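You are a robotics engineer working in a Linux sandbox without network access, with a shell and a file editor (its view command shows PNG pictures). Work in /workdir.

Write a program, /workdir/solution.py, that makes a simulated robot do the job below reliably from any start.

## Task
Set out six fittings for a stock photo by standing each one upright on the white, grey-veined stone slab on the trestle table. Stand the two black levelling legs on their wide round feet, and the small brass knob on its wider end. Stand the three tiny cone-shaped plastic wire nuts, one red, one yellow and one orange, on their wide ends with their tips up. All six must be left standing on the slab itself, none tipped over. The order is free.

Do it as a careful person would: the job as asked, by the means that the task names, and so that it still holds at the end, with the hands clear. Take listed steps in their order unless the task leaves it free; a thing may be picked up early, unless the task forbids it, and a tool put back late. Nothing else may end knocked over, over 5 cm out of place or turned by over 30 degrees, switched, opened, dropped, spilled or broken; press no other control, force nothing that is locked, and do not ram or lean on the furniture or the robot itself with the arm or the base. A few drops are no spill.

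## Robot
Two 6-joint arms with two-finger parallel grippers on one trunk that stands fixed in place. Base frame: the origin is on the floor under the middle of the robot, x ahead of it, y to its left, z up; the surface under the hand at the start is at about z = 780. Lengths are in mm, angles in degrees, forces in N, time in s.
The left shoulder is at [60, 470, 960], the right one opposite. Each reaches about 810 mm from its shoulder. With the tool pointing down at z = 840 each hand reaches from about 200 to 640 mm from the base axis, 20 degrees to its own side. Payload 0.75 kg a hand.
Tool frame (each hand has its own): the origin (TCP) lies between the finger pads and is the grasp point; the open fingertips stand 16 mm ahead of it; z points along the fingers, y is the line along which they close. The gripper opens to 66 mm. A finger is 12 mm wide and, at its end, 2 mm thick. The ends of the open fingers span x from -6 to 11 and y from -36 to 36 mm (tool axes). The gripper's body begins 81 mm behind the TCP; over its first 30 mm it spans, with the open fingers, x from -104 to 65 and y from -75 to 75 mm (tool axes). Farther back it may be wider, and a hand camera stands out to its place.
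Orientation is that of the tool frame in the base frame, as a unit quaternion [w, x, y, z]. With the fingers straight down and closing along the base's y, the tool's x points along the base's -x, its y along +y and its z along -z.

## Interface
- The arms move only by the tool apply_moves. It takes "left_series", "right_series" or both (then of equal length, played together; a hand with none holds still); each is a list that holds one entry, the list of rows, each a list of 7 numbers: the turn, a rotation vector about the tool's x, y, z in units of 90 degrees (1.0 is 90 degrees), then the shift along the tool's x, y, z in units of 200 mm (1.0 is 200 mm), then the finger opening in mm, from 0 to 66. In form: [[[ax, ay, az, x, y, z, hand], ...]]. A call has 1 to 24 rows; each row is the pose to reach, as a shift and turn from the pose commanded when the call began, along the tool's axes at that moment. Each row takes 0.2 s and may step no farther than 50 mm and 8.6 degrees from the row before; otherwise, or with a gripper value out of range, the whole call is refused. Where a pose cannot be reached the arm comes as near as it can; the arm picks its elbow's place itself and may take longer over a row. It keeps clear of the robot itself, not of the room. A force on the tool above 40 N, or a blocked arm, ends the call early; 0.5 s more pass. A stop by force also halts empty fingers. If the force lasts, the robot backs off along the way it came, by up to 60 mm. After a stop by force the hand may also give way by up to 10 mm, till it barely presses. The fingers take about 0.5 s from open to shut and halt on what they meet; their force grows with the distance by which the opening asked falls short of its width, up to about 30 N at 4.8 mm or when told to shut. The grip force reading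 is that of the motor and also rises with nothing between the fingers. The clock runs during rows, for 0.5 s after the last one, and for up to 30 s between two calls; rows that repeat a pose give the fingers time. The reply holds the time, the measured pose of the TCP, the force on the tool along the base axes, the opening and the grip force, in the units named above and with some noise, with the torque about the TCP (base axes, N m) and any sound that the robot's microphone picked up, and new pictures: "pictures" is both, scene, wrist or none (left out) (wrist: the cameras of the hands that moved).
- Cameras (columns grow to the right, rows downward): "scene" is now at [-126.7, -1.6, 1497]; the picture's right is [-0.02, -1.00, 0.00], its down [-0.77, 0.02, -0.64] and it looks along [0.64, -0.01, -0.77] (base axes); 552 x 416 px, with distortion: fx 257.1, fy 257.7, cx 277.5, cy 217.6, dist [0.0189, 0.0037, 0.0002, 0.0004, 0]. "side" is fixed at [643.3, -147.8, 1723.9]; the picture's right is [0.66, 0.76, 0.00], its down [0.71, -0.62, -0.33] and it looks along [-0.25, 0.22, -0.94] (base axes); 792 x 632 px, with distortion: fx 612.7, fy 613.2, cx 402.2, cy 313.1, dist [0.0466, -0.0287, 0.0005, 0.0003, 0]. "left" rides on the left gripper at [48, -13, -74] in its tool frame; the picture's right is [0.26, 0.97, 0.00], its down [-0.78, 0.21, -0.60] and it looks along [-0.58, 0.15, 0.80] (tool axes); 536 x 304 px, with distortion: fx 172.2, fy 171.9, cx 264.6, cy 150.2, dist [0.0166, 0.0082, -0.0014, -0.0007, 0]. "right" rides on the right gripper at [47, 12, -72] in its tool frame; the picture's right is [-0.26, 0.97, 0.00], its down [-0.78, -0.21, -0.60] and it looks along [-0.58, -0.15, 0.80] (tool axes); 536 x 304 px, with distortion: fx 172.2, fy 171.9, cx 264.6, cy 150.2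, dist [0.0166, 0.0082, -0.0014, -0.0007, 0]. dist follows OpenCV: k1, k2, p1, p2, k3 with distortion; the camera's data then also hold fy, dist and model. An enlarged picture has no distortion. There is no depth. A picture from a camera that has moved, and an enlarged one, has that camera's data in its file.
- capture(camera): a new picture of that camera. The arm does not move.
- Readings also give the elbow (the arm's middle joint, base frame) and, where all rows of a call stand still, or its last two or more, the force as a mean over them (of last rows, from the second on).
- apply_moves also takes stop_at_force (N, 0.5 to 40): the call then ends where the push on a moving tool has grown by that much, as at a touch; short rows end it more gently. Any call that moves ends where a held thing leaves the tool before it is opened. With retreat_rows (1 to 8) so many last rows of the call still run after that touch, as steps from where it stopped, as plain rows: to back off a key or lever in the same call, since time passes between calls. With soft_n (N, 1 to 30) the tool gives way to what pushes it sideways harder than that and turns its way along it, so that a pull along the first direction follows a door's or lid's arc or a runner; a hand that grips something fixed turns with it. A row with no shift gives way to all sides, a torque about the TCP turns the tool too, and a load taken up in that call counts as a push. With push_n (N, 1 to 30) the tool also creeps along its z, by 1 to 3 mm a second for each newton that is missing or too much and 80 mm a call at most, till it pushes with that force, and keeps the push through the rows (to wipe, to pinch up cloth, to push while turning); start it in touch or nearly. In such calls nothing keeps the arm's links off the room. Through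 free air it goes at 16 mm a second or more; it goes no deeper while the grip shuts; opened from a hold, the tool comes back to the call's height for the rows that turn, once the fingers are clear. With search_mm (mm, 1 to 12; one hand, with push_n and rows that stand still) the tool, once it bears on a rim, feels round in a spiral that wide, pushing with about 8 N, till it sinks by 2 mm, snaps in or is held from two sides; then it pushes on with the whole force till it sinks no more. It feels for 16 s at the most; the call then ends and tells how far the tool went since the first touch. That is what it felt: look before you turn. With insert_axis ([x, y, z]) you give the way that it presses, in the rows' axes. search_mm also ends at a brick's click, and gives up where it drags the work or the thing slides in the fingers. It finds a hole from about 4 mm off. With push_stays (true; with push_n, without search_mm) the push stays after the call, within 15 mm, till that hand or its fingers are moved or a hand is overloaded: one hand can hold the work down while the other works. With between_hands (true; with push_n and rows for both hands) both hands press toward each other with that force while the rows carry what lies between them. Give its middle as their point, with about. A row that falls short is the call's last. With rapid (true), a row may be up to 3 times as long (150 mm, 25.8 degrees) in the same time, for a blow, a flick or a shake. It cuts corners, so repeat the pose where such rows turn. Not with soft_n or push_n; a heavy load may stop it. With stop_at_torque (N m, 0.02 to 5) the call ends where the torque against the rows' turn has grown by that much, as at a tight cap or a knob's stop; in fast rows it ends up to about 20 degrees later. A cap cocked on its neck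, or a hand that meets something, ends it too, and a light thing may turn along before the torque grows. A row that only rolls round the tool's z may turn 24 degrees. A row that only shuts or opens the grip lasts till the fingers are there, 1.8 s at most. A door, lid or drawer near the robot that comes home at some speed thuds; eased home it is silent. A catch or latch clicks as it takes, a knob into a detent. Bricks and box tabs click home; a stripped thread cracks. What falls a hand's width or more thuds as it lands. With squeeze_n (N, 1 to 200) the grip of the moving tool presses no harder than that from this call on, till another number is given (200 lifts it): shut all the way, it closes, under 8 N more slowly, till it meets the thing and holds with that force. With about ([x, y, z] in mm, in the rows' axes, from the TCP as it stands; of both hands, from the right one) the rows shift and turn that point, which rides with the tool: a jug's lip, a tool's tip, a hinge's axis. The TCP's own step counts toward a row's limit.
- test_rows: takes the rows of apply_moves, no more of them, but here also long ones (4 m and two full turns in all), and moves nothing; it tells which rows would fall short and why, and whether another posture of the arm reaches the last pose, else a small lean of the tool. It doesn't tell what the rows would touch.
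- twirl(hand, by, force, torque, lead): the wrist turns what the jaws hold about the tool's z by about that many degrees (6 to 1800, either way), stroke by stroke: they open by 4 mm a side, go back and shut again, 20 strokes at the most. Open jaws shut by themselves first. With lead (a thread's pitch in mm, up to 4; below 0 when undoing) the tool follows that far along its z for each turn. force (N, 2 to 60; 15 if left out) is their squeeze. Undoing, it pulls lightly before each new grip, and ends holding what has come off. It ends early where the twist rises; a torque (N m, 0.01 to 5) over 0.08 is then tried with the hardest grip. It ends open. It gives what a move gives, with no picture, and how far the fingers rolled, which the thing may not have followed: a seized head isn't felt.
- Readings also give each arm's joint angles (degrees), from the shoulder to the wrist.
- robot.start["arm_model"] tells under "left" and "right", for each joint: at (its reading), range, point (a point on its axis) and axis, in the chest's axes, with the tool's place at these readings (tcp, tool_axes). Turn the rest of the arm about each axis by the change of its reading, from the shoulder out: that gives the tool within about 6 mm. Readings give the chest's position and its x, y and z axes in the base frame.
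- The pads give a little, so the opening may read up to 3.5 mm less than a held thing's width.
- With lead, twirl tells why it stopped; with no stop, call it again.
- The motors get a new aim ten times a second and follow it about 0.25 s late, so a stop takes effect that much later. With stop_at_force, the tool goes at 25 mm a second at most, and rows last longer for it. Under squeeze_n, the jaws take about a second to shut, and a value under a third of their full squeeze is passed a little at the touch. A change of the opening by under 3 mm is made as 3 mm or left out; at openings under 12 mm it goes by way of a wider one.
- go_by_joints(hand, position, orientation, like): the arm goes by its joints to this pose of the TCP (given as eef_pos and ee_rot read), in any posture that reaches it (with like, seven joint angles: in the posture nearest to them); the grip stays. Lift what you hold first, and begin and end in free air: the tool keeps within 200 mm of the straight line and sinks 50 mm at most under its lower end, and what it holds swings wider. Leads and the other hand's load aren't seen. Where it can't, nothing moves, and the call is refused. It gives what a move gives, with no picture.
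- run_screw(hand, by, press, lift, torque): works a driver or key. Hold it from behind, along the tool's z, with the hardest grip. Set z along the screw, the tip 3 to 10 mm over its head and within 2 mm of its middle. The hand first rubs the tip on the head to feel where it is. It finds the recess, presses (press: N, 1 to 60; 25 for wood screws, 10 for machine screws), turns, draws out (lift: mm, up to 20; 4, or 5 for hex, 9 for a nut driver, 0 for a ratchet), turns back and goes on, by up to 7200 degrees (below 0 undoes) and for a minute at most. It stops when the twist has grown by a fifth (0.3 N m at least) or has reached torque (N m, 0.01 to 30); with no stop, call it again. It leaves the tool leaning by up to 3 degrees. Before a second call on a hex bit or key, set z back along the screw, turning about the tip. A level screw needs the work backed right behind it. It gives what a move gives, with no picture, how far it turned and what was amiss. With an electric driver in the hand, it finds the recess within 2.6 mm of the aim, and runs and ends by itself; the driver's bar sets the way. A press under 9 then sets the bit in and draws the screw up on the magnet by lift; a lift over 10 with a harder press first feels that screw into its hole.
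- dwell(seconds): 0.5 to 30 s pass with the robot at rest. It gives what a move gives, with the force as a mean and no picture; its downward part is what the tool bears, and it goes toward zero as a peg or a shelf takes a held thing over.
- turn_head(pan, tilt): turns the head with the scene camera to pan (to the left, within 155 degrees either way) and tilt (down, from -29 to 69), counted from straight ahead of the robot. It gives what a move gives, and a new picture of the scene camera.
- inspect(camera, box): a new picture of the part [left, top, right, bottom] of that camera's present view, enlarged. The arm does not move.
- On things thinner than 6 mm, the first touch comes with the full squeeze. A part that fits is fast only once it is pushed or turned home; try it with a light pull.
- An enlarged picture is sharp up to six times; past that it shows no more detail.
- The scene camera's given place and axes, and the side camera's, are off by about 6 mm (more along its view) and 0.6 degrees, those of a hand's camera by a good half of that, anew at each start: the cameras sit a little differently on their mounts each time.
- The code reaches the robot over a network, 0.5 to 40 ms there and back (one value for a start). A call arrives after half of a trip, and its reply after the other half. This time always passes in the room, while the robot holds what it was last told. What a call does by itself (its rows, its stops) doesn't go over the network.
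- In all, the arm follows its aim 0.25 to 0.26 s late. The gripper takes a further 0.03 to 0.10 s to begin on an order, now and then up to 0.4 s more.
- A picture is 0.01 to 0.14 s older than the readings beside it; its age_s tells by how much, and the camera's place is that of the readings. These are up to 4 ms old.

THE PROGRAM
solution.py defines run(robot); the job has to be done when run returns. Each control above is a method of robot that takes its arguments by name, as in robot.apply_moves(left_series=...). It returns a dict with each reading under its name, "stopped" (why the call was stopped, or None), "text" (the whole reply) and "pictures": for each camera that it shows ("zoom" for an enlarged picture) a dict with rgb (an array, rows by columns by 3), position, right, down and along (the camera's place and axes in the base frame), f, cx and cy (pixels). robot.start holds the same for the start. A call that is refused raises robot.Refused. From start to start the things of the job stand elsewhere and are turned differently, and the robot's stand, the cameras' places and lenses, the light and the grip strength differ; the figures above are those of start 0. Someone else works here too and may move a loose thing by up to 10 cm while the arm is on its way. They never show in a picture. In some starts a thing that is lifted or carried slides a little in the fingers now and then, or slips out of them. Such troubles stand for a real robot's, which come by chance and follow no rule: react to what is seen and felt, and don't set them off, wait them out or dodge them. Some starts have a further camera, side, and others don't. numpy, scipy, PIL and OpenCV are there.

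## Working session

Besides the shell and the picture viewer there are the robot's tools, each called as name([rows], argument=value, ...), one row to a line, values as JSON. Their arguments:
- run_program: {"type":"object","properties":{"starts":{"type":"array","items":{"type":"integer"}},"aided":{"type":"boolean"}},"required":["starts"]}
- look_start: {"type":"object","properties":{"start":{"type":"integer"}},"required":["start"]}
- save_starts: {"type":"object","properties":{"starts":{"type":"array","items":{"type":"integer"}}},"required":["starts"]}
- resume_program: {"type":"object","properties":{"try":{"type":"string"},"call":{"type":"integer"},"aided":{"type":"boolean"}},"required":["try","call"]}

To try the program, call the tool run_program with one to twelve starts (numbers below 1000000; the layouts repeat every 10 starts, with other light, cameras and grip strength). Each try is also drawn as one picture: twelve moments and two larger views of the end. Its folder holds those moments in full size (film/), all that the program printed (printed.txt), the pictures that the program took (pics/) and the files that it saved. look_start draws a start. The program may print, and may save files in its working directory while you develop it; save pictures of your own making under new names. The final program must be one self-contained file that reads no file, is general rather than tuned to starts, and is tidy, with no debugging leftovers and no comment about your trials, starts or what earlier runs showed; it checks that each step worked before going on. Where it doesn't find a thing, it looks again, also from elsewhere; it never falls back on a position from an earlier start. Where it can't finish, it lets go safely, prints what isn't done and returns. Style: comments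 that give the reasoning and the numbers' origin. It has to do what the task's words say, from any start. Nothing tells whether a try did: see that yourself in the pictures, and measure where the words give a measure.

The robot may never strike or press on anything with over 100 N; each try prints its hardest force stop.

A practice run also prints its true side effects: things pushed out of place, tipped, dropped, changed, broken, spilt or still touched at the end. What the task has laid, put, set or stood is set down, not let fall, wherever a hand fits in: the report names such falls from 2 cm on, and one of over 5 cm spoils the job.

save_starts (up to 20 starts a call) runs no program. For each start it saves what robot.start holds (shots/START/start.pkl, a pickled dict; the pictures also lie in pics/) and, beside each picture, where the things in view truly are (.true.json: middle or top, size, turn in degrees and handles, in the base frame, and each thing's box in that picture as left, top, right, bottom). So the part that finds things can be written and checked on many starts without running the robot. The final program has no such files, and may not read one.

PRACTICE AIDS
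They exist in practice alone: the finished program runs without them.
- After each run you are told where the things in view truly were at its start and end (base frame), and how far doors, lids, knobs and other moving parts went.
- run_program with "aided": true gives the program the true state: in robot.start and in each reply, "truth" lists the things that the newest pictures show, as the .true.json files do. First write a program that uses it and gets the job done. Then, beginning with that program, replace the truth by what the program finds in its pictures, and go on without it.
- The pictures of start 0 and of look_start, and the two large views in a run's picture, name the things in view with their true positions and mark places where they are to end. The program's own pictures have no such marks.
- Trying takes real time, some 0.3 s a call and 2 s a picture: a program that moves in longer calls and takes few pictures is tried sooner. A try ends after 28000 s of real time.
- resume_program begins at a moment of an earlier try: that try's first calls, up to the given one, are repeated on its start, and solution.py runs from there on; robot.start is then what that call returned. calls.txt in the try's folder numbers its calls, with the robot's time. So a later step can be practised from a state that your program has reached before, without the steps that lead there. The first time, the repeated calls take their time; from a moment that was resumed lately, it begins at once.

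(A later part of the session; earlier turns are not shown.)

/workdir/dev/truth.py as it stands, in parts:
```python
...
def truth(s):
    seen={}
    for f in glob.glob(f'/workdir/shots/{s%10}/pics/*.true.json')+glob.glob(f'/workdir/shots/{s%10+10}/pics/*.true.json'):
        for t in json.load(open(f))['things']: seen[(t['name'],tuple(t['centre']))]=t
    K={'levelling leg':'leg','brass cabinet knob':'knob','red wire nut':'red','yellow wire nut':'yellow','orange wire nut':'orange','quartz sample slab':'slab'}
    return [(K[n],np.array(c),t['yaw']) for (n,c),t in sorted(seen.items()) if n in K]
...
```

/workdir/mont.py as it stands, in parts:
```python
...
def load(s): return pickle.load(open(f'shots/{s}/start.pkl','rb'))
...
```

```bash
cd /workdir; ls; ls dev runs; cat dev/base.py
```

```text
dev
mont.py
pics
runs
shots
solution.py
start0
summ.py
dev:
base.py
fit_finger.py
fit_finger2.py
fit_obj.py
mont.py
truth.py
vis0.py

runs:
002_start0
003_start0
003_start3
003_start8
004_start16
004_start3
005_start0
005_start12
005_start25
005_start37
import numpy as np, cv2, pickle
from scipy.spatial.transform import Rotation as Rot
def qR(q): return Rot.from_quat([q[1],q[2],q[3],q[0]]).as_matrix()
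def Rq(R):
    x,y,z,w=Rot.from_matrix(R).as_quat(); return [w,x,y,z]
SH={'left':np.array([60,470,960.]),'right':np.array([60,-470,960.])}
def tool_R(az,lean):
    a,t=np.radians(az),np.radians(lean)
    u=np.array([np.cos(a),np.sin(a),0]); y=np.array([-np.sin(a),np.cos(a),0])
    z=u*np.sin(t)-np.array([0,0,1])*np.cos(t)
    return np.column_stack([np.cross(y,z),y,z])
def azim(h,p): return np.degrees(np.arctan2(p[1]-SH[h][1],p[0]-SH[h][0]))
LOG=[]
class Arm:
    def __init__(s,robot,h):
        s.r=robot; s.h=h; s.last=robot.start; s.open=66
        s.cp=s.pos(); s.cR=s.rot()
    def pos(s): return np.array(s.last[s.h+'_eef_pos'],float)
    def rot(s): return qR(s.last[s.h+'_ee_rot'])
    def note(s,tag,rep):
        s.last=rep; LOG.append(dict(tag=tag,h=s.h,cp=s.cp.copy(),cR=s.cR.copy(),rep=dict(rep))); return rep
    def joints(s,p,R,tag='j'):
        rep=s.r.go_by_joints(hand=s.h,position=[float(v) for v in p],orientation=[float(v) for v in Rq(R)])
        s.cp=np.array(p,float); s.cR=R; return s.note(tag,rep)
    def rows(s,poses,opening=None,tag='m',**kw):
        if opening is not None: s.open=opening
        rows=[list(map(float,np.r_[Rot.from_matrix(s.cR.T@R).as_rotvec()/(np.pi/2),s.cR.T@(p-s.cp)/200,s.open])) for p,R in poses]
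        rep=s.r.apply_moves(**{s.h+'_series':[rows]},**kw)
        s.cp=np.array(poses[-1][0],float); s.cR=poses[-1][1]
        if rep['stopped']: print('STOP',rep['stopped'])
        return s.note(tag,rep)
    def move(s,p,R=None,step=30,hold=1,**kw):
        p=np.array(p,float); R=s.cR if R is None else R
        w=Rot.from_matrix(s.cR.T@R).as_rotvec()
        n=int(max(1,np.ceil(np.linalg.norm(p-s.cp)/step),np.ceil(np.degrees(np.linalg.norm(w))/7)))
        poses=[(s.cp+(p-s.cp)*k/n,s.cR@Rot.from_rotvec(w*k/n).as_matrix()) for k in range(1,n+1)]+[(p,R)]*hold
        while len(poses)>24:
            s.rows(poses[:20]); poses=poses[20:]
        return s.rows(poses,**kw)
    def show(s,t=''):
        e=s.pos()-s.cp; w=np.degrees(Rot.from_matrix(s.rot()@s.cR.T).as_rotvec())
        print(t,'t%.1f'%s.last['t'],'cmd',np.round(s.cp,1),'err',np.round(e,1),'rot',np.round(w,2),'F',s.last[s.h+'_contact_force'],'w',s.last[s.h+'_gripper_width'],s.last[s.h+'_gripper_force'],'q',s.last[s.h+'_joint angles'])
def dump(name='log.pkl'): pickle.dump(LOG,open(name,'wb'))
def project(c,P):
    d=np.atleast_2d(P)-c['position']; x=d@c['right']/(d@c['along']); y=d@c['down']/(d@c['along'])
    if 'dist' in c and c['dist'] is not None:
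        k1,k2,p1,p2,k3=c['dist']; r=x*x+y*y; g=1+k1*r+k2*r*r+k3*r**3
        x,y=x*g+2*p1*x*y+p2*(r+2*x*x),y*g+p1*(r+2*y*y)+2*p2*x*y
    return np.c_[c['f']*x+c['cx'],c.get('fy',c['f'])*y+c['cy']]
UP,UPA,FORE,HAND=305.85,11.227,300.0,199.7
def Rz(a): a=np.radians(a); c,s=np.cos(a),np.sin(a); return np.array([[c,-s,0],[s,c,0],[0,0,1]])
def Ry(a): a=np.radians(a); c,s=np.cos(a),np.sin(a); return np.array([[c,0,s],[0,1,0],[-s,0,c]])
SG={'left':-1,'right':1}
def fk(h,q):
    s=SG[h]; A=Rz(s*q[0]); el=SH[h]+A@Ry(q[1]+UPA)@[0,0,UP]; B=A@Ry(q[1]+q[2]); w=el+B@[0,0,FORE]
    R=B@Rz(s*q[3])@Ry(q[4])@Rz(s*q[5]); return w+HAND*R[:,2],R
def ik(h,p,R):
    s=SG[h]; w=p-HAND*R[:,2]-SH[h]; a=np.degrees(np.arctan2(w[1],w[0])); d=np.linalg.norm(w)
    if d>=UP+FORE: return None
    el=np.degrees(np.arccos(w[2]/d))
    a1=np.degrees(np.arccos((UP**2+d*d-FORE**2)/(2*UP*d))); a2=np.degrees(np.arccos((FORE**2+d*d-UP**2)/(2*FORE*d)))
    q1=el-a1-UPA; q2=el+a2-q1
    M=(Rz(a)@Ry(q1+q2)).T@R
    return np.array([s*a,q1,q2,s*np.degrees(np.arctan2(M[1,2],M[0,2])),np.degrees(np.arccos(M[2,2])),s*np.degrees(np.arctan2(M[2,1],-M[2,0]))])
def jq(rep,h): return np.delete(np.array(rep[h+'_joint angles']),2)
def sag(q):
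    a,b,c=np.sin(np.radians([q[1]+UPA,q[1]+q[2],q[1]+q[2]+q[4]]))
    return np.array([-0.03,-1.365*a-0.396*b-0.451*c,-0.673*b+0.642*c,0,-0.45*c,0.1]),np.array([0.15,0.585+0.908*a,0.42,0.22,0.38,0.25])
class Servo(Arm):
    def q(s): return ik(s.h,s.pos(),s.rot())
    def play(s,qs,**kw):
        poses=[]; p0,R0=s.cp,s.cR
        for q in qs:
            p,R=fk(s.h,q); w=Rot.from_matrix(R0.T@R).as_rotvec()
            n=int(max(1,np.ceil(np.linalg.norm(p-p0)/48),np.ceil(np.degrees(np.linalg.norm(w))/8.3)))
            poses+=[(p0+(p-p0)*k/n,R0@Rot.from_rotvec(w*k/n).as_matrix()) for k in range(1,n+1)]; p0,R0=p,R
        while len(poses)>24: s.rows(poses[:24]); poses=poses[24:]
        return s.rows(poses,**kw)
    def glide(s,P,R,step=20,rest=True,**kw):
        p0,R0=s.pos(),s.rot(); P=np.array(P,float); w=Rot.from_matrix(R0.T@R).as_rotvec()
        n=int(max(1,np.ceil(np.linalg.norm(P-p0)/step),np.ceil(np.degrees(np.linalg.norm(w))/5)))
        qp=s.q(); qs=[]
        for k in range(1,n+1):
            q=ik(s.h,p0+(P-p0)*k/n,R0@Rot.from_rotvec(w*k/n).as_matrix()); m,b=sag(q)
            qs.append(q+m+b*np.clip((q-qp)/0.05,-1,1)); qp=q
        qs+=[qs[-1]]+([q+m] if rest else [])
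        s.goal=(P,R)
        return s.play(qs,**kw)
```

```bash
cd /workdir; cat dev/vis0.py; cat dev/fit_finger.py; cat dev/truth.py; cat dev/mont.py
```

```text
import numpy as np, cv2
from scipy.spatial.transform import Rotation as Rot
from scipy.ndimage import map_coordinates
from scipy.optimize import least_squares
class View:
    def __init__(s,pic):
        s.rgb=pic['rgb'].astype(np.float32); s.origin=np.array(pic['position'],float)
        s.axes=np.array([pic['right'],pic['down'],pic['along']],float); s.f=pic['f']; s.c=np.array([pic['cx'],pic['cy']],float)
        s.size=np.array(s.rgb.shape[1::-1])
    def project(s,P):
        d=(np.asarray(P)-s.origin)@s.axes.T
        return s.c+s.f*d[...,:2]/np.maximum(d[...,2:],1.0)
    def ray(s,uv):
        xy=(np.asarray(uv,float)-s.c)/s.f
        return np.concatenate([xy,np.ones_like(xy[...,:1])],-1)@s.axes
    def on_plane(s,uv,z):
        r=s.ray(uv); return s.origin+r*((z-s.origin[2])/r[...,2:])
def hulls(uv,parts):
    return [p[cv2.convexHull(uv[p].astype(np.float32),returnPoints=False)[:,0]] for p in parts]
def outline(uv,parts,size,count=240):
    H=hulls(uv,parts); E=[]
    for a in H:
        b=np.roll(a,-1); d=uv[b]-uv[a]; l=np.linalg.norm(d,axis=1)+1e-9
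        E.append((a,b,l,np.c_[d[:,1],-d[:,0]]/l[:,None]))
    step=np.clip(sum(e[2].sum() for e in E)/count/1.5,1.0,4.0); out=[]
    for k,(a,b,l,n) in enumerate(E):
        cum=np.r_[0,np.cumsum(l)]; t=np.arange(step/2,cum[-1],step); e=np.searchsorted(cum,t)-1; w=(t-cum[e])/l[e]
        p=uv[a[e]]*(1-w[:,None])+uv[b[e]]*w[:,None]; keep=((p>2)&(p<size-3)).all(1); q=p+0.8*n[e]
        for m,(a2,_,_,n2) in enumerate(E):
            if m!=k: keep&=(q@n2.T-(uv[a2]*n2).sum(1)).max(1)>0
        out.append((a[e][keep],b[e][keep],w[keep],n[e][keep],p[keep]))
    return [np.concatenate(c) for c in zip(*out)]
def edges(img,p,n,reach):
    t=np.arange(-reach-1,reach+1.01,0.5); xy=p[:,None]+t[None,:,None]*n[:,None]
    v=map_coordinates(img,[xy[...,1],xy[...,0]],order=1,mode='nearest')
    g=(v[:,:-4]-v[:,4:])/2; t=t[2:-2]
    k=np.clip(np.argmax(g*np.exp(-0.5*(t/reach)**2),1),1,len(t)-2); r=np.arange(len(p))
    a,b,c=g[r,k-1],g[r,k],g[r,k+1]
    off=t[k]+0.5*np.clip(0.5*(a-c)/np.minimum(a-2*b+c,-1e-6),-1,1)
    return off,b
def fit(view,img,model,parts,x,x0,sigma,reaches):
    x=np.array(x,float)
    for reach in reaches:
        sm=cv2.GaussianBlur(img,(0,0),max(0.8,reach/6))
        i,j,w,n,p=outline(view.project(model(x)),parts,view.size)
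        off,g=edges(sm,p,n,reach); tgt=(p*n).sum(1)+off; wt=np.sqrt(np.clip(g/np.percentile(g,60),0,1))
        def res(x):
            V=model(x); return (view.project(V[i]*(1-w[:,None])+V[j]*w[:,None])*n).sum(1)-tgt
        for _ in range(3):
            r=res(x); J=np.array([(res(x+d)-r)/1e-3 for d in np.eye(len(x))*1e-3]).T
            W=wt**2/(1+(r/(0.4*reach))**2)**2*0.1
            x=x-np.linalg.solve(J.T@(J*W[:,None])+np.diag(sigma**-2.),J.T@(W*r)+(x-x0)/sigma**2)
    return x,res(x),wt,(i,j,w,n,tgt)
def lathe(profile,n=24):
    a=np.arange(n)*2*np.pi/n
    V=np.concatenate([np.c_[r*np.cos(a),r*np.sin(a),np.full(n,z)] for z,r in profile])
    return V,[np.arange(k*n,(k+2)*n) for k in range(len(profile)-1)]
def draw(view,V,parts,im=None,col=(0,255,255)):
    im=np.clip(view.rgb,0,255).astype(np.uint8) if im is None else im
    for p in outline(view.project(V),parts,view.size)[4]: cv2.circle(im,tuple(int(round(c)) for c in p),0,col,-1)
    return im
import sys,glob; sys.path.insert(0,'dev')
from base import *
from vis0 import *
from mont import mont
np.set_printoptions(precision=2,suppress=True,linewidth=200)
def fingers(g,w):
    xa,xb,th,top,low,ry,y0,zb,sl,yb=g; L=40; V=[]
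    for s in (1,-1):
        y=w/2+y0
        V+=[[xa,s*y,16],[xa,s*(y+th),16],[xb,s*(y+yb),16+zb],[xb,s*(y+yb+th),16+zb],[xa+top*L,s*(y+sl*L),16-L],[xa+top*L,s*(y+th+ry*L),16-L],[xb-low*L,s*(y+yb+sl*L),16-L],[xb-low*L,s*(y+th+ry*L),16-L]]
    return np.array(V,float)
parts=[np.arange(8),np.arange(8,16)]
G={}
for f in sorted(glob.glob('runs/005_start*/log.pkl')):
    for e in pickle.load(open(f,'rb')):
        if e['tag']=='tips':
            h=e['h']; st=e['state']; v=View(e['rep']['pictures']['zoom']); R=qR(st[h+'_ee_rot']); p=np.array(st[h+'_eef_pos'])
            v.origin=R.T@(v.origin-p); v.axes=v.axes@R
            G.setdefault((f,h),[]).append((v,st[h+'_gripper_width'],-v.rgb[...,0]))
def moved(V,x): return (V-[48,0,-74])@Rot.from_rotvec(np.radians(x[3:])).as_matrix().T+[48,0,-74]+x[:3]
g=np.array([8,-3,1.3,0.22,0.12,0.39,0,0,0.05,0]); sig=np.array([6,6,6,.3,.3,.3])
X={k:np.zeros(6) for k in G}
for k in G:
    v,w,img=G[k][0]; X[k]=fit(v,img,lambda x:moved(fingers(g,w),x),parts,X[k],np.zeros(6),sig,[40,30,20,12,8])[0]
for reach in (20,14,10,6,4,3,2,2):
    M=[]
    for k in G:
        for v,w,img in G[k]:
            i,j,ww,n,p=outline(v.project(moved(fingers(g,w),X[k])),parts,v.size); off,gr=edges(cv2.GaussianBlur(img,(0,0),1),p,n,reach)
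            ok=(gr>10)&((i%8<4)|(j%8<4))&(np.where(i%8<4,ww,1-ww)<0.65)|((i%8<4)&(j%8<4)); M.append((k,v,w,i[ok],j[ok],ww[ok],n[ok],((p*n).sum(1)+off)[ok]))
    keys=list(G)
    def res(z):
        o=[]
        for k,v,w,i,j,ww,n,t in M:
            V=moved(fingers(z[:10],w),z[10+6*keys.index(k):][:6]); o.append((v.project(V[i]*(1-ww[:,None])+V[j]*ww[:,None])*n).sum(1)-t)
        return np.r_[np.concatenate(o),(z[10:].reshape(-1,6)/sig).ravel()]
    r=least_squares(res,np.r_[g,np.concatenate([X[k] for k in keys])],loss='soft_l1',f_scale=1,max_nfev=40,x_scale='jac')
    g=r.x[:10]; X={k:r.x[10+6*i:][:6] for i,k in enumerate(keys)}; print(reach,g.round(3),np.median(abs(r.fun)))
for k in X: print(k,X[k],[w for _,w,_ in G[k]])
mont([draw(v,moved(fingers(g,w),X[k]),parts) for k in list(G)[:2] for v,w,_ in G[k]],3,536,'/tmp/m.png')
import json,glob,numpy as np
def truth(s):
    seen={}
    for f in glob.glob(f'/workdir/shots/{s%10}/pics/*.true.json')+glob.glob(f'/workdir/shots/{s%10+10}/pics/*.true.json'):
        for t in json.load(open(f))['things']: seen[(t['name'],tuple(t['centre']))]=t
    K={'levelling leg':'leg','brass cabinet knob':'knob','red wire nut':'red','yellow wire nut':'yellow','orange wire nut':'orange','quartz sample slab':'slab'}
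    return [(K[n],np.array(c),t['yaw']) for (n,c),t in sorted(seen.items()) if n in K]
def slab_corners(s,z=800):
    _,c,yaw=[t for t in truth(s) if t[0]=='slab'][0]; a=np.radians(yaw); u=np.array([np.cos(a),np.sin(a),0]); v=np.array([-u[1],u[0],0])
    return np.array([[c[0],c[1],z]+i*180*u+j*100*v for i,j in((1,1),(1,-1),(-1,-1),(-1,1))])
import sys,cv2,numpy as np
def mont(ims,cols,w,out,labels=None):
    t=[]
    for i,im in enumerate(ims):
        if isinstance(im,str):
            lab=im.split('/')[-1][:-4]; im=cv2.imread(im)
        else: lab=str(i) if labels is None else labels[i]; im=np.ascontiguousarray(im[...,::-1]) if im.ndim==3 else cv2.cvtColor(im,cv2.COLOR_GRAY2BGR)
        im=cv2.resize(im,(w,int(im.shape[0]*w/im.shape[1])),interpolation=cv2.INTER_AREA if w<im.shape[1] else cv2.INTER_CUBIC)
        cv2.putText(im,lab,(3,12),0,0.45,(0,255,0),1); t.append(im)
    rows=[]
    for i in range(0,len(t),cols):
        r=t[i:i+cols]; h=max(a.shape[0] for a in r)
        r=[cv2.copyMakeBorder(a,0,h-a.shape[0],0,0,0) for a in r]+[np.zeros((h,w,3),np.uint8)]*(cols-len(r))
        rows.append(np.hstack(r))
    cv2.imwrite(out,np.vstack(rows))
if __name__=='__main__':
    mont(sys.argv[3:],int(sys.argv[1]),int(sys.argv[2]),'/tmp/m.png')
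```

```bash
cd /workdir; cat solution.py; cat dev/fit_finger2.py; cat dev/fit_obj.py
```

```text
import numpy as np, cv2, pickle
from scipy.spatial.transform import Rotation as Rot
def qR(q): return Rot.from_quat([q[1],q[2],q[3],q[0]]).as_matrix()
def Rq(R):
    x,y,z,w=Rot.from_matrix(R).as_quat(); return [w,x,y,z]
SH={'left':np.array([60,470,960.]),'right':np.array([60,-470,960.])}
def tool_R(az,lean):
    a,t=np.radians(az),np.radians(lean)
    u=np.array([np.cos(a),np.sin(a),0]); y=np.array([-np.sin(a),np.cos(a),0])
    z=u*np.sin(t)-np.array([0,0,1])*np.cos(t)
    return np.column_stack([np.cross(y,z),y,z])
def azim(h,p): return np.degrees(np.arctan2(p[1]-SH[h][1],p[0]-SH[h][0]))
LOG=[]
class Arm:
    def __init__(s,robot,h):
        s.r=robot; s.h=h; s.last=robot.start; s.open=66
        s.cp=s.pos(); s.cR=s.rot()
    def pos(s): return np.array(s.last[s.h+'_eef_pos'],float)
    def rot(s): return qR(s.last[s.h+'_ee_rot'])
    def note(s,tag,rep):
        s.last=rep; LOG.append(dict(tag=tag,h=s.h,cp=s.cp.copy(),cR=s.cR.copy(),rep=dict(rep))); return rep
    def joints(s,p,R,tag='j'):
        rep=s.r.go_by_joints(hand=s.h,position=[float(v) for v in p],orientation=[float(v) for v in Rq(R)])
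        s.cp=np.array(p,float); s.cR=R; return s.note(tag,rep)
    def rows(s,poses,opening=None,tag='m',**kw):
        if opening is not None: s.open=opening
        rows=[list(map(float,np.r_[Rot.from_matrix(s.cR.T@R).as_rotvec()/(np.pi/2),s.cR.T@(p-s.cp)/200,s.open])) for p,R in poses]
        rep=s.r.apply_moves(**{s.h+'_series':[rows]},**kw)
        s.cp=np.array(poses[-1][0],float); s.cR=poses[-1][1]
        if rep['stopped']: print('STOP',rep['stopped'])
        return s.note(tag,rep)
    def move(s,p,R=None,step=30,hold=1,**kw):
        p=np.array(p,float); R=s.cR if R is None else R
        w=Rot.from_matrix(s.cR.T@R).as_rotvec()
        n=int(max(1,np.ceil(np.linalg.norm(p-s.cp)/step),np.ceil(np.degrees(np.linalg.norm(w))/7)))
        poses=[(s.cp+(p-s.cp)*k/n,s.cR@Rot.from_rotvec(w*k/n).as_matrix()) for k in range(1,n+1)]+[(p,R)]*hold
        while len(poses)>24:
            s.rows(poses[:20]); poses=poses[20:]
        return s.rows(poses,**kw)
    def show(s,t=''):
        e=s.pos()-s.cp; w=np.degrees(Rot.from_matrix(s.rot()@s.cR.T).as_rotvec())
        print(t,'t%.1f'%s.last['t'],'cmd',np.round(s.cp,1),'err',np.round(e,1),'rot',np.round(w,2),'F',s.last[s.h+'_contact_force'],'w',s.last[s.h+'_gripper_width'],s.last[s.h+'_gripper_force'],'q',s.last[s.h+'_joint angles'])
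def dump(name='log.pkl'): pickle.dump(LOG,open(name,'wb'))
def project(c,P):
    d=np.atleast_2d(P)-c['position']; x=d@c['right']/(d@c['along']); y=d@c['down']/(d@c['along'])
    if 'dist' in c and c['dist'] is not None:
        k1,k2,p1,p2,k3=c['dist']; r=x*x+y*y; g=1+k1*r+k2*r*r+k3*r**3
        x,y=x*g+2*p1*x*y+p2*(r+2*x*x),y*g+p1*(r+2*y*y)+2*p2*x*y
    return np.c_[c['f']*x+c['cx'],c.get('fy',c['f'])*y+c['cy']]
UP,UPA,FORE,HAND=305.85,11.227,300.0,199.7
def Rz(a): a=np.radians(a); c,s=np.cos(a),np.sin(a); return np.array([[c,-s,0],[s,c,0],[0,0,1]])
def Ry(a): a=np.radians(a); c,s=np.cos(a),np.sin(a); return np.array([[c,0,s],[0,1,0],[-s,0,c]])
SG={'left':-1,'right':1}
def fk(h,q):
    s=SG[h]; A=Rz(s*q[0]); el=SH[h]+A@Ry(q[1]+UPA)@[0,0,UP]; B=A@Ry(q[1]+q[2]); w=el+B@[0,0,FORE]
    R=B@Rz(s*q[3])@Ry(q[4])@Rz(s*q[5]); return w+HAND*R[:,2],R
def ik(h,p,R):
    s=SG[h]; w=p-HAND*R[:,2]-SH[h]; a=np.degrees(np.arctan2(w[1],w[0])); d=np.linalg.norm(w)
    if d>=UP+FORE: return None
    el=np.degrees(np.arccos(w[2]/d))
    a1=np.degrees(np.arccos((UP**2+d*d-FORE**2)/(2*UP*d))); a2=np.degrees(np.arccos((FORE**2+d*d-UP**2)/(2*FORE*d)))
    q1=el-a1-UPA; q2=el+a2-q1
    M=(Rz(a)@Ry(q1+q2)).T@R
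    return np.array([s*a,q1,q2,s*np.degrees(np.arctan2(M[1,2],M[0,2])),np.degrees(np.arccos(M[2,2])),s*np.degrees(np.arctan2(M[2,1],-M[2,0]))])
def jq(rep,h): return np.delete(np.array(rep[h+'_joint angles']),2)
def sag(q):
    a,b,c=np.sin(np.radians([q[1]+UPA,q[1]+q[2],q[1]+q[2]+q[4]]))
    return np.array([-0.03,-1.365*a-0.396*b-0.451*c,-0.673*b+0.642*c,0,-0.45*c,0.1]),np.array([0.15,0.585+0.908*a,0.42,0.22,0.38,0.25])
class Servo(Arm):
    def q(s): return ik(s.h,s.pos(),s.rot())
    def play(s,qs,**kw):
        poses=[]; p0,R0=s.cp,s.cR
        for q in qs:
            p,R=fk(s.h,q); w=Rot.from_matrix(R0.T@R).as_rotvec()
            n=int(max(1,np.ceil(np.linalg.norm(p-p0)/48),np.ceil(np.degrees(np.linalg.norm(w))/8.3)))
            poses+=[(p0+(p-p0)*k/n,R0@Rot.from_rotvec(w*k/n).as_matrix()) for k in range(1,n+1)]; p0,R0=p,R
        while len(poses)>24: s.rows(poses[:24]); poses=poses[24:]
        return s.rows(poses,**kw)
    def glide(s,P,R,step=20,rest=True,**kw):
        p0,R0=s.pos(),s.rot(); P=np.array(P,float); w=Rot.from_matrix(R0.T@R).as_rotvec()
        n=int(max(1,np.ceil(np.linalg.norm(P-p0)/step),np.ceil(np.degrees(np.linalg.norm(w))/5)))
        qp=s.q(); qs=[]
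        for k in range(1,n+1):
            q=ik(s.h,p0+(P-p0)*k/n,R0@Rot.from_rotvec(w*k/n).as_matrix()); m,b=sag(q)
            qs.append(q+m+b*np.clip((q-qp)/0.05,-1,1)); qp=q
        qs+=[qs[-1]]+([q+m] if rest else [])
        s.goal=(P,R)
        return s.play(qs,**kw)
def run(robot):
    A={h:Servo(robot,h) for h in ('left','right')}
    T=robot.start['truth']
    park={h:fk(h,[-10,-15,100,0,70,0]) for h in A}
    for h in A: A[h].joints(*park[h],tag='park')
    def zoom(a,P,half,tag):
        c=robot.start['pictures'][a.h]; R0=qR(robot.start[a.h+'_ee_rot']); p0=np.array(robot.start[a.h+'_eef_pos'])
        u,v=project(c,p0+R0@P)[0]; u=np.clip(u,half*1.76,536-half*1.76); v=np.clip(v,half,304-half)
        rep=robot.inspect(camera=a.h,box=[int(u-half*1.76),int(v-half),int(u+half*1.76),int(v+half)])
        LOG.append(dict(tag=tag,h=a.h,rep=dict(rep),state=dict(a.last)))
    for h,s in (('right',-1),('left',1)):
        a=A[h]
        P=np.array([420,s*100,960.]); a.joints(P,tool_R(azim(h,P),0))
        for o in (66,40,14):
            a.move(a.cp,opening=o,hold=4,tag='open'); 
            zoom(a,[0,0,3],55,'tips')
        a.move(a.cp,opening=66,hold=4,tag='open',pictures='wrist')
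        for t in T:
            if 'size' not in t or not any(w in t['name'] for w in ('nut','knob','leg')): continue
            c=np.array(t['centre'])
            if (h=='left')!=('leg' in t['name'] or 'red' in t['name']): continue
            leg='leg' in t['name']
            u=np.r_[c[:2]-SH[h][:2],0]; u/=np.linalg.norm(u); R=tool_R(azim(h,c),25)
            q=ik(h,np.r_[c[:2],t['foot_top_z'][1]+90],R)
            if q is None or q[4]<8: continue
            others=[np.array(o['centre']) for o in T if o is not t and 'leg' in o['name']]
            if any(np.linalg.norm((o-c+u*70)[:2])<150 for o in others): continue
            a.glide(np.r_[c[:2],980],R)
            for back,dz in ((20,60),(20,25),(60,25),(60,-20) if leg else (0,25)):
                a.glide(np.r_[c[:2],t['foot_top_z'][1]+dz]-u*back,R,step=12,tag='obj'); LOG[-1]['thing']=t
                zoom(a,a.rot().T@(c-a.pos()),40 if not leg else 100,'objz'); LOG[-1]['thing']=t
            a.glide(np.r_[a.pos()[:2],980],R)
        a.joints(*park[h],tag='park')
    dump()
import sys,glob; sys.path.insert(0,'dev')
from base import *
from vis0 import *
from mont import mont
np.set_printoptions(precision=2,suppress=True,linewidth=200)
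exec(open('dev/fit_finger.py').read().split('np.set_printoptions(precision=2,suppress=True,linewidth=200)')[1].split('G={}')[0])
def moved(V,x): return (V-[48,0,-74])@Rot.from_rotvec(np.radians(x[3:])).as_matrix().T+[48,0,-74]+x[:3]
g=np.array([9.64,-0.03,1.59,0.19,0.38,0.47,0.06,-0.59,0.11,-0.21]); sig=np.array([6,6,6,.3,.3,.3]); X=[]; ims=[]
for s in range(20):
    st=pickle.load(open(f'shots/{s}/start.pkl','rb'))
    for h in ('left','right'):
        c=dict(st['pictures'][h]); K=np.array([[c['f'],0,c['cx']],[0,c['fy'],c['cy']],[0,0,1]])
        K2=np.array([[c['f']*2.76,0,268],[0,c['f']*2.76,220],[0,0,1]])
        m=cv2.initUndistortRectifyMap(K,c['dist'],None,K2,(536,304),cv2.CV_32FC1); c['rgb']=cv2.remap(c['rgb'],*m,cv2.INTER_CUBIC); c.update(f=K2[0,0],cx=268,cy=220)
        v=View(c); R=qR(st[h+'_ee_rot']); p=np.array(st[h+'_eef_pos']); v.origin=R.T@(v.origin-p); v.axes=v.axes@R
        x,r,wt,_=fit(v,-v.rgb[...,0],lambda x:moved(fingers(g,66),x),parts,np.zeros(6),np.zeros(6),sig,[40,30,20,12,8,5,4])
        X.append(np.r_[x,np.median(abs(r[wt>0.7])),v.origin]); ims.append(draw(v,moved(fingers(g,66),x),parts))
X=np.array(X); print(X[:,6]); ok=X[:,6]<1.2
print(ok.sum(),X[ok].mean(0),X[ok].std(0)); print(X[ok].min(0),X[ok].max(0)); print(np.corrcoef(X[ok][:,[0,1,2,7,9]].T))
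import sys,glob; sys.path.insert(0,'dev')
from base import *
from vis0 import *
from mont import mont
np.set_printoptions(precision=2,suppress=True,linewidth=200)
exec(open('dev/fit_finger.py').read().split('np.set_printoptions(precision=2,suppress=True,linewidth=200)')[1].split('G={}')[0]); fparts=parts
fg=np.array([8.35,-1.32,1.59,0.19,0.38,0.47,0.06,-0.59,0.11,-0.21])
def box(x,y,z0,z1): return np.array([[a,b,c] for a in x for b in y for c in (z0,z1)],float)
def nut(g):
    V,P=lathe([(0,g[0]),(g[1],g[2]),(g[3],g[4])]); return np.r_[V,box((-g[5],g[5]),(-g[6],g[6]),g[7],g[8])],P+[len(V)+np.arange(8)]
def knob(g): return lathe([(0,g[0]),(g[1],g[2]),(g[3],g[4]),(g[5],g[6]),(g[7],g[6]),(g[8],g[9])])
def leg(g): return lathe([(0,g[0]),(g[1],g[0]),(g[2],g[3]),(g[4],g[5]),(g[6],g[5])])
kind=sys.argv[1]; shape={'nut':nut,'knob':knob,'leg':leg}[kind]
g=np.array({'nut':[7,11,6,24,3.3,9,0.7,2,13],'knob':[12,3,15,7,14,15,5,24,28,8],'leg':[30,8,12,11,32,12,90]}[kind],float); g0=g.copy(); ng=len(g)
def feat(v):
    if kind=='leg': return -v.rgb[...,0]
    m=np.median(v.rgb[v.rgb[...,0]>90],0); return v.rgb[...,0]*m[2]/m[0]-v.rgb[...,2]
S=[]
for f in sorted(glob.glob('runs/005_start*/log.pkl')):
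    mount={}; last=None
    for e in pickle.load(open(f,'rb')):
        if e['tag'] not in('tips','objz'): continue
        h=e['h']; st=e['state']; v=View(e['rep']['pictures']['zoom']); R=qR(st[h+'_ee_rot']); p=np.array(st[h+'_eef_pos'])
        if e['tag']=='tips' and h not in mount:
            mount[h]=fit(v,-v.rgb[...,0],lambda x:(fingers(fg,66)+x)@R.T+p,fparts,np.zeros(3),np.zeros(3),np.full(3,6.),[40,30,20,12,8,5,4])[0]
        if e['tag']=='objz' and kind in e['thing']['name'] and not (kind=='knob' and '12' in f):
            v.origin=v.origin-R@mount[h]; t=e['thing']
            if last!=(t['centre']): S.append(dict(t=t,f=f,h=h,V=[])); last=t['centre']
            S[-1]['V'].append((v,feat(v)))
def posed(V,t,x): return V@(Rot.from_rotvec(np.radians(np.r_[x[3:5],0]))*Rot.from_rotvec([0,0,np.radians(t['yaw'])])).as_matrix().T+np.r_[t['centre'][:2],780]+x[:3]
sig=np.array([10,10,10,1.5,1.5])
for s in S:
    s['X']=[]
    for v,img in s['V']:
        V,P=shape(g); x=np.zeros(5)
        m=(cv2.GaussianBlur(img,(0,0),2)>(18 if kind!='leg' else -60)).astype(np.uint8); n,lab,stt,cen=cv2.connectedComponentsWithStats(m)
        c=v.project(posed(V,s['t'],x).mean(0)); k=min([k for k in range(1,n) if stt[k,4]>500],key=lambda k:np.linalg.norm(cen[k]-c))
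        d=(posed(V,s['t'],x).mean(0)-v.origin)@v.axes[2]; x[:3]=(v.ray(cen[k])-v.ray(c))*d
        s['X'].append(fit(v,img,lambda x:posed(V,s['t'],x),P,x,np.zeros(5),sig,[20,14,10,6,4])[0])
for reach in (6,4,3,3,3,3):
    M=[]; V,P=shape(g)
    for a,s in enumerate(S):
        for (v,img),x in zip(s['V'],s['X']):
            i,j,w,n,p=outline(v.project(posed(V,s['t'],x)),P,v.size,120); off,gr=edges(cv2.GaussianBlur(img,(0,0),1),p,n,reach); ok=gr>0.4*np.median(gr)
            M.append((s,v,i[ok],j[ok],w[ok],n[ok],((p*n).sum(1)+off)[ok]))
    def res(z):
        o=[]; V0=shape(z[:ng])[0]; X=z[ng:].reshape(-1,5)
        for (s,v,i,j,w,n,t),x in zip(M,X):
            V=posed(V0,s['t'],x); o.append(0.5*((v.project(V[i]*(1-w[:,None])+V[j]*w[:,None])*n).sum(1)-t))
        X4=X.reshape(-1,4,5); dev=X4-X4.mean(1,keepdims=True)
        return np.r_[np.concatenate(o),(X/sig).ravel(),(dev/[.7,.7,.7,.3,.3]).ravel(),(z[:ng]-g0)/3]
    r=least_squares(res,np.r_[g,np.concatenate([x for s in S for x in s['X']])],loss='soft_l1',f_scale=1,max_nfev=8,x_scale='jac')
    g=r.x[:ng]; X=r.x[ng:].reshape(-1,4,5)
    for s,x in zip(S,X): s['X']=list(x)
    print(reach,g,2*np.median(abs(r.fun)))
for s in S: print(s['f'][9:16],s['h'],s['t']['centre'],np.mean(s['X'],0),np.std(s['X'],0)[:3])
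V,P=shape(g); mont([draw(v,posed(V,s['t'],x),P)[:,100:436] for s in S[:3] for (v,_),x in list(zip(s['V'],s['X']))[2:]],6,268,f'/tmp/m_{kind}.png')
```

View /workdir/start0/pics/000_side.png

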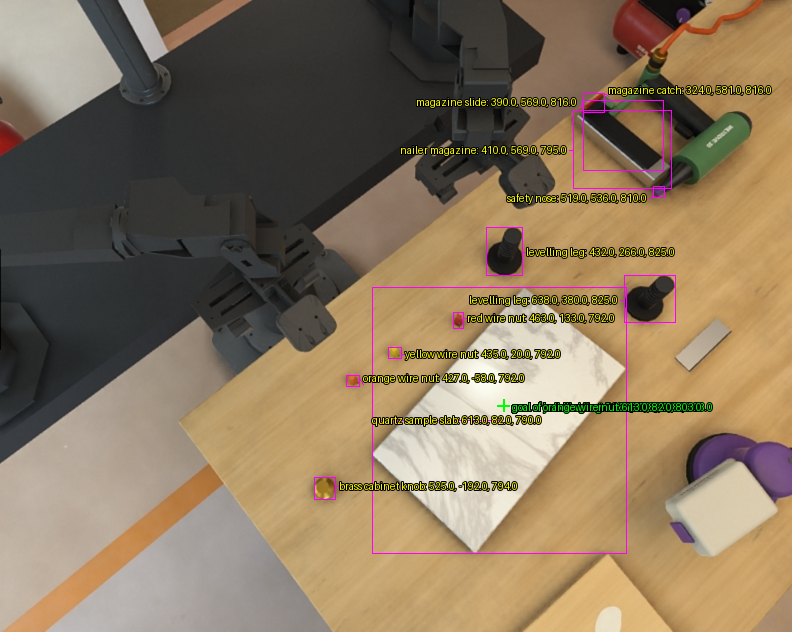

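```bash
cd /workdir; python3 -c "
import sys; sys.path.insert(0,'dev')
from truth import *
for s in range(10):
    print(s,' '.join('%s(%d,%d|%d)'%(k,c[0],c[1],y) for k,c,y in truth(s)))
"; python3 -c "
import json
d=json.load(open('shots/0/pics/000_side.true.json')) if __import__('os').path.exists('shots/0/pics/000_side.true.json') else None
print(d)
"; ls shots/0/pics; cat runs/005_start0/calls.txt | head -20
```

```text
0 knob(525,-192|-102) leg(432,266|84) leg(638,380|-98) orange(427,-58|23) slab(613,82|-83) red(463,133|146) yellow(435,20|-162)
1 knob(436,-55|159) leg(341,26|-173) leg(369,323|177) orange(384,-179|-46) slab(577,62|89) red(418,73|20) yellow(340,-115|-130)
2 knob(457,-225|-100) leg(359,257|26) leg(422,356|-153) orange(335,-53|-56) slab(640,60|90) red(513,195|48) yellow(555,-193|138)
3 knob(563,-219|3) leg(419,275|160) leg(434,77|59) orange(324,-103|-116) slab(663,97|92) red(325,38|-16) yellow(438,-120|13)
4 knob(589,-171|78) leg(419,132|-33) leg(504,330|114) orange(409,-17|-171) slab(659,84|-93) red(488,143|-61) yellow(386,-124|-54)
5 knob(505,-103|-12) leg(349,380|102) leg(493,318|101) orange(311,62|-49) slab(640,182|90) red(369,233|-111) yellow(356,26|-132)
6 knob(645,-202|-70) leg(421,347|160) leg(438,57|-155) orange(504,-12|12) slab(640,64|90) red(470,-62|-30) yellow(393,-181|-48)
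7 knob(554,-188|157) leg(372,230|49) leg(438,455|107) orange(324,71|-176) slab(588,97|85) red(422,120|16) yellow(449,-143|28)
8 knob(536,-375|-108) leg(366,64|76) leg(476,187|-98) orange(345,-185|163) slab(661,-86|84) red(469,-261|137) yellow(490,-359|148)
9 knob(404,-115|179) leg(336,485|174) leg(410,333|145) orange(356,-90|-83) slab(573,150|90) red(325,176|-108) yellow(438,-20|74)
{'time_s': 0.0, 'things': [{'name': 'levelling leg', 'centre': [432.0, 266.0, 825.0], 'size': [60.0, 60.0, 90.0], 'yaw': 84.0, 'tilt': 0, 'foot_top_z': [780.0, 870.0], 'box': [486, 227, 522, 275]}, {'name': 'quartz sample slab', 'centre': [613.0, 82.0, 790.0], 'size': [360.0, 200.0, 20.0], 'yaw': -83.0, 'tilt': 0, 'foot_top_z': [780.0, 800.0], 'box': [372, 287, 626, 553]}, {'name': 'levelling leg', 'centre': [638.0, 380.0, 825.0], 'size': [60.0, 60.0, 90.0], 'yaw': -98.0, 'tilt': 0, 'foot_top_z': [780.0, 870.0], 'box': [624, 275, 675, 322]}, {'name': 'brass cabinet knob', 'centre': [525.0, -192.0, 794.0], 'size': [31.0, 29.0, 28.0], 'yaw': -102.0, 'tilt': 0, 'foot_top_z': [780.0, 808.0], 'box': [314, 477, 335, 499]}, {'name': 'red wire nut', 'centre': [463.0, 133.0, 792.0], 'size': [18.0, 14.0, 24.0], 'yaw': 146.0, 'tilt': 0, 'foot_top_z': [780.0, 804.0], 'box': [453, 312, 463, 328]}, {'name': 'yellow wire nut', 'centre': [435.0, 20.0, 792.0], 'size': [18.0, 14.0, 24.0], 'yaw': -162.0, 'tilt': 0, 'foot_top_z': [780.0, 804.0], 'box': [388, 347, 401, 358]}, {'name': 'orange wire nut', 'centre': [427.0, -58.0, 792.0], 'size': [18.0, 14.0, 24.0], 'yaw': 23.0, 'tilt': 0, 'foot_top_z': [780.0, 804.0], 'box': [346, 375, 359, 386]}, {'name': 'magazine slide', 'centre': [390.0, 569.0, 816.0], 'handles': [[337.0, 570.0, 824.0]], 'moves': 'slides', 'axis': [-1.0, 0.0, -0.02], 'now': 0.0, 'shut_open': [0.0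, 125.0], 'box': [583, 100, 663, 170]}, {'name': 'safety nose', 'centre': [519.0, 536.0, 810.0], 'moves': 'slides', 'axis': [0.0, 1.0, 0.0], 'now': -0.0, 'shut_open': [0.0, 6.0], 'box': [653, 186, 664, 197]}, {'name': 'strip of brads', 'centre': [419.0, 570.0, 810.0], 'size': [30.0, 100.0, 3.0], 'yaw': 90.0, 'tilt': 1, 'foot_top_z': [807.0, 813.0]}, {'name': 'magazine catch', 'centre': [324.0, 581.0, 816.0], 'handles': [[324.0, 570.0, 816.0]], 'moves': 'turns', 'axis': [-1.0, 0.0, -0.02], 'pivot': [324.0, 599.0, 816.0], 'now': -0.0, 'shut_open': [0.0, 90.0], 'box': [583, 93, 604, 112]}, {'name': 'nailer magazine', 'centre': [410.0, 569.0, 795.0], 'moves': 'slides', 'axis': [-1.0, 0.0, -0.02], 'now': -0.0, 'shut_open': [0.0, 0.0], 'box': [573, 110, 671, 188]}]}
000_left.json
000_left.png
000_left.true.json
000_right.json
000_right.png
000_right.true.json
000_scene.json
000_scene.png
000_scene.true.json
000_side.json
000_side.png
000_side.true.json
1 1.8 s go_by_joints
2 3.7 s go_by_joints
3 5.5 s go_by_joints
4 7.1 s apply_moves
5 7.1 s inspect
6 8.8 s apply_moves
7 8.9 s inspect
8 10.6 s apply_moves
9 10.6 s inspect
10 13.0 s apply_moves
11 15.5 s apply_moves
12 18.5 s apply_moves
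13 18.6 s inspect
14 20.1 s apply_moves
15 20.1 s inspect
16 22.0 s apply_moves
17 22.0 s inspect
18 23.9 s apply_moves
19 24.0 s inspect
20 26.5 s apply_moves
```

```bash
cd /workdir; python3 -c "
import pickle
s=pickle.load(open('shots/0/start.pkl','rb'))
print(s.keys())
for h in ('left','right'):
    m=s['arm_model'][h]
    print(m if h=='left' else '')
print({k:(v if k!='rgb' else v.shape) for k,v in s['pictures']['scene'].items()})
"; ls runs/005_start0 runs/005_start0/film runs/004_start3/pics | head -60
```

```text
dict_keys(['stopped', 'text', 't', 'left_eef_pos', 'left_ee_rot', 'left_contact_force', 'left_torque', 'left_gripper_width', 'left_gripper_force', 'left_joint angles', 'left_elbow', 'right_eef_pos', 'right_ee_rot', 'right_contact_force', 'right_torque', 'right_gripper_width', 'right_gripper_force', 'right_joint angles', 'right_elbow', 'chest position', 'chest axes', 'head pan, tilt', 'pictures', 'arm_model'])
{'at': [41.25, 10.5, 0.0, 85.8, 0.07, 84.53, 41.17], 'range': [[-175.0, 175.0], [-104.0, 70.0], [0.0, 0.0], [2.0, 178.0], [-175.0, 175.0], [-105.0, 126.0], [-175.0, 175.0]], 'point': [[60.0, 470.0, -48.0], [60.0, 470.0, 0.0], [60.0, 470.0, 0.0], [145.1, 395.3, 284.1], [294.6, 264.3, 262.2], [369.3, 198.7, 251.2], [368.1, 199.6, 146.5]], 'axis': [[0.0, 0.0, -1.0], [0.6594, 0.7518, 0.0], [0.0, 0.0, 0.0], [0.6594, 0.7518, 0.0], [-0.7473, 0.6554, 0.1097], [0.6592, 0.7519, -0.0013], [0.0118, -0.0086, 0.9999]], 'slides': [False, False, False, False, False, False, False], 'tcp': [367.0, 200.5, 51.5], 'tool_axes': [[-0.9999, 0.0004, 0.011], [0.0005, 1.0, 0.0086], [-0.011, 0.0086, -0.9999]]}

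{'position': array([-126.7,   -1.6, 1497. ]), 'right': array([-0.0202, -0.9998,  0.    ]), 'down': array([-0.771 ,  0.0156, -0.6367]), 'along': array([ 0.6366, -0.0128, -0.7711]), 'f': 257.1, 'cx': 277.5, 'cy': 217.6, 'fy': 257.7, 'dist': array([0.0189, 0.0037, 0.0002, 0.0004, 0.    ]), 'model': 'radial', 'age_s': 0.038, 'rgb': (416, 552, 3)}
runs/004_start3/pics:
000_left.json
000_left.png
000_right.json
000_right.png
000_scene.json
000_scene.png
000_side.json
000_side.png
005_right.json
005_right.png
006_zoom.json
006_zoom.png
007_zoom.json
007_zoom.png
008_zoom.json
008_zoom.png
009_right.json
009_right.png
010_zoom.json
010_zoom.png
011_right.json
011_right.png
012_zoom.json
012_zoom.png
013_right.json
013_right.png
015_zoom.json
015_zoom.png
016_right.json
016_right.png
017_zoom.json
017_zoom.png
018_zoom.json
018_zoom.png
019_zoom.json
019_zoom.png
136_right.json
136_right.png
138_zoom.json
138_zoom.png
139_right.json
139_right.png
140_zoom.json
140_zoom.png
143_right.json
143_right.png
145_zoom.json
145_zoom.png
146_right.json
146_right.png
147_zoom.json
147_zoom.png
150_right.json
150_right.png
151_zoom.json
151_zoom.png
152_right.json
152_right.png
154_zoom.json
```

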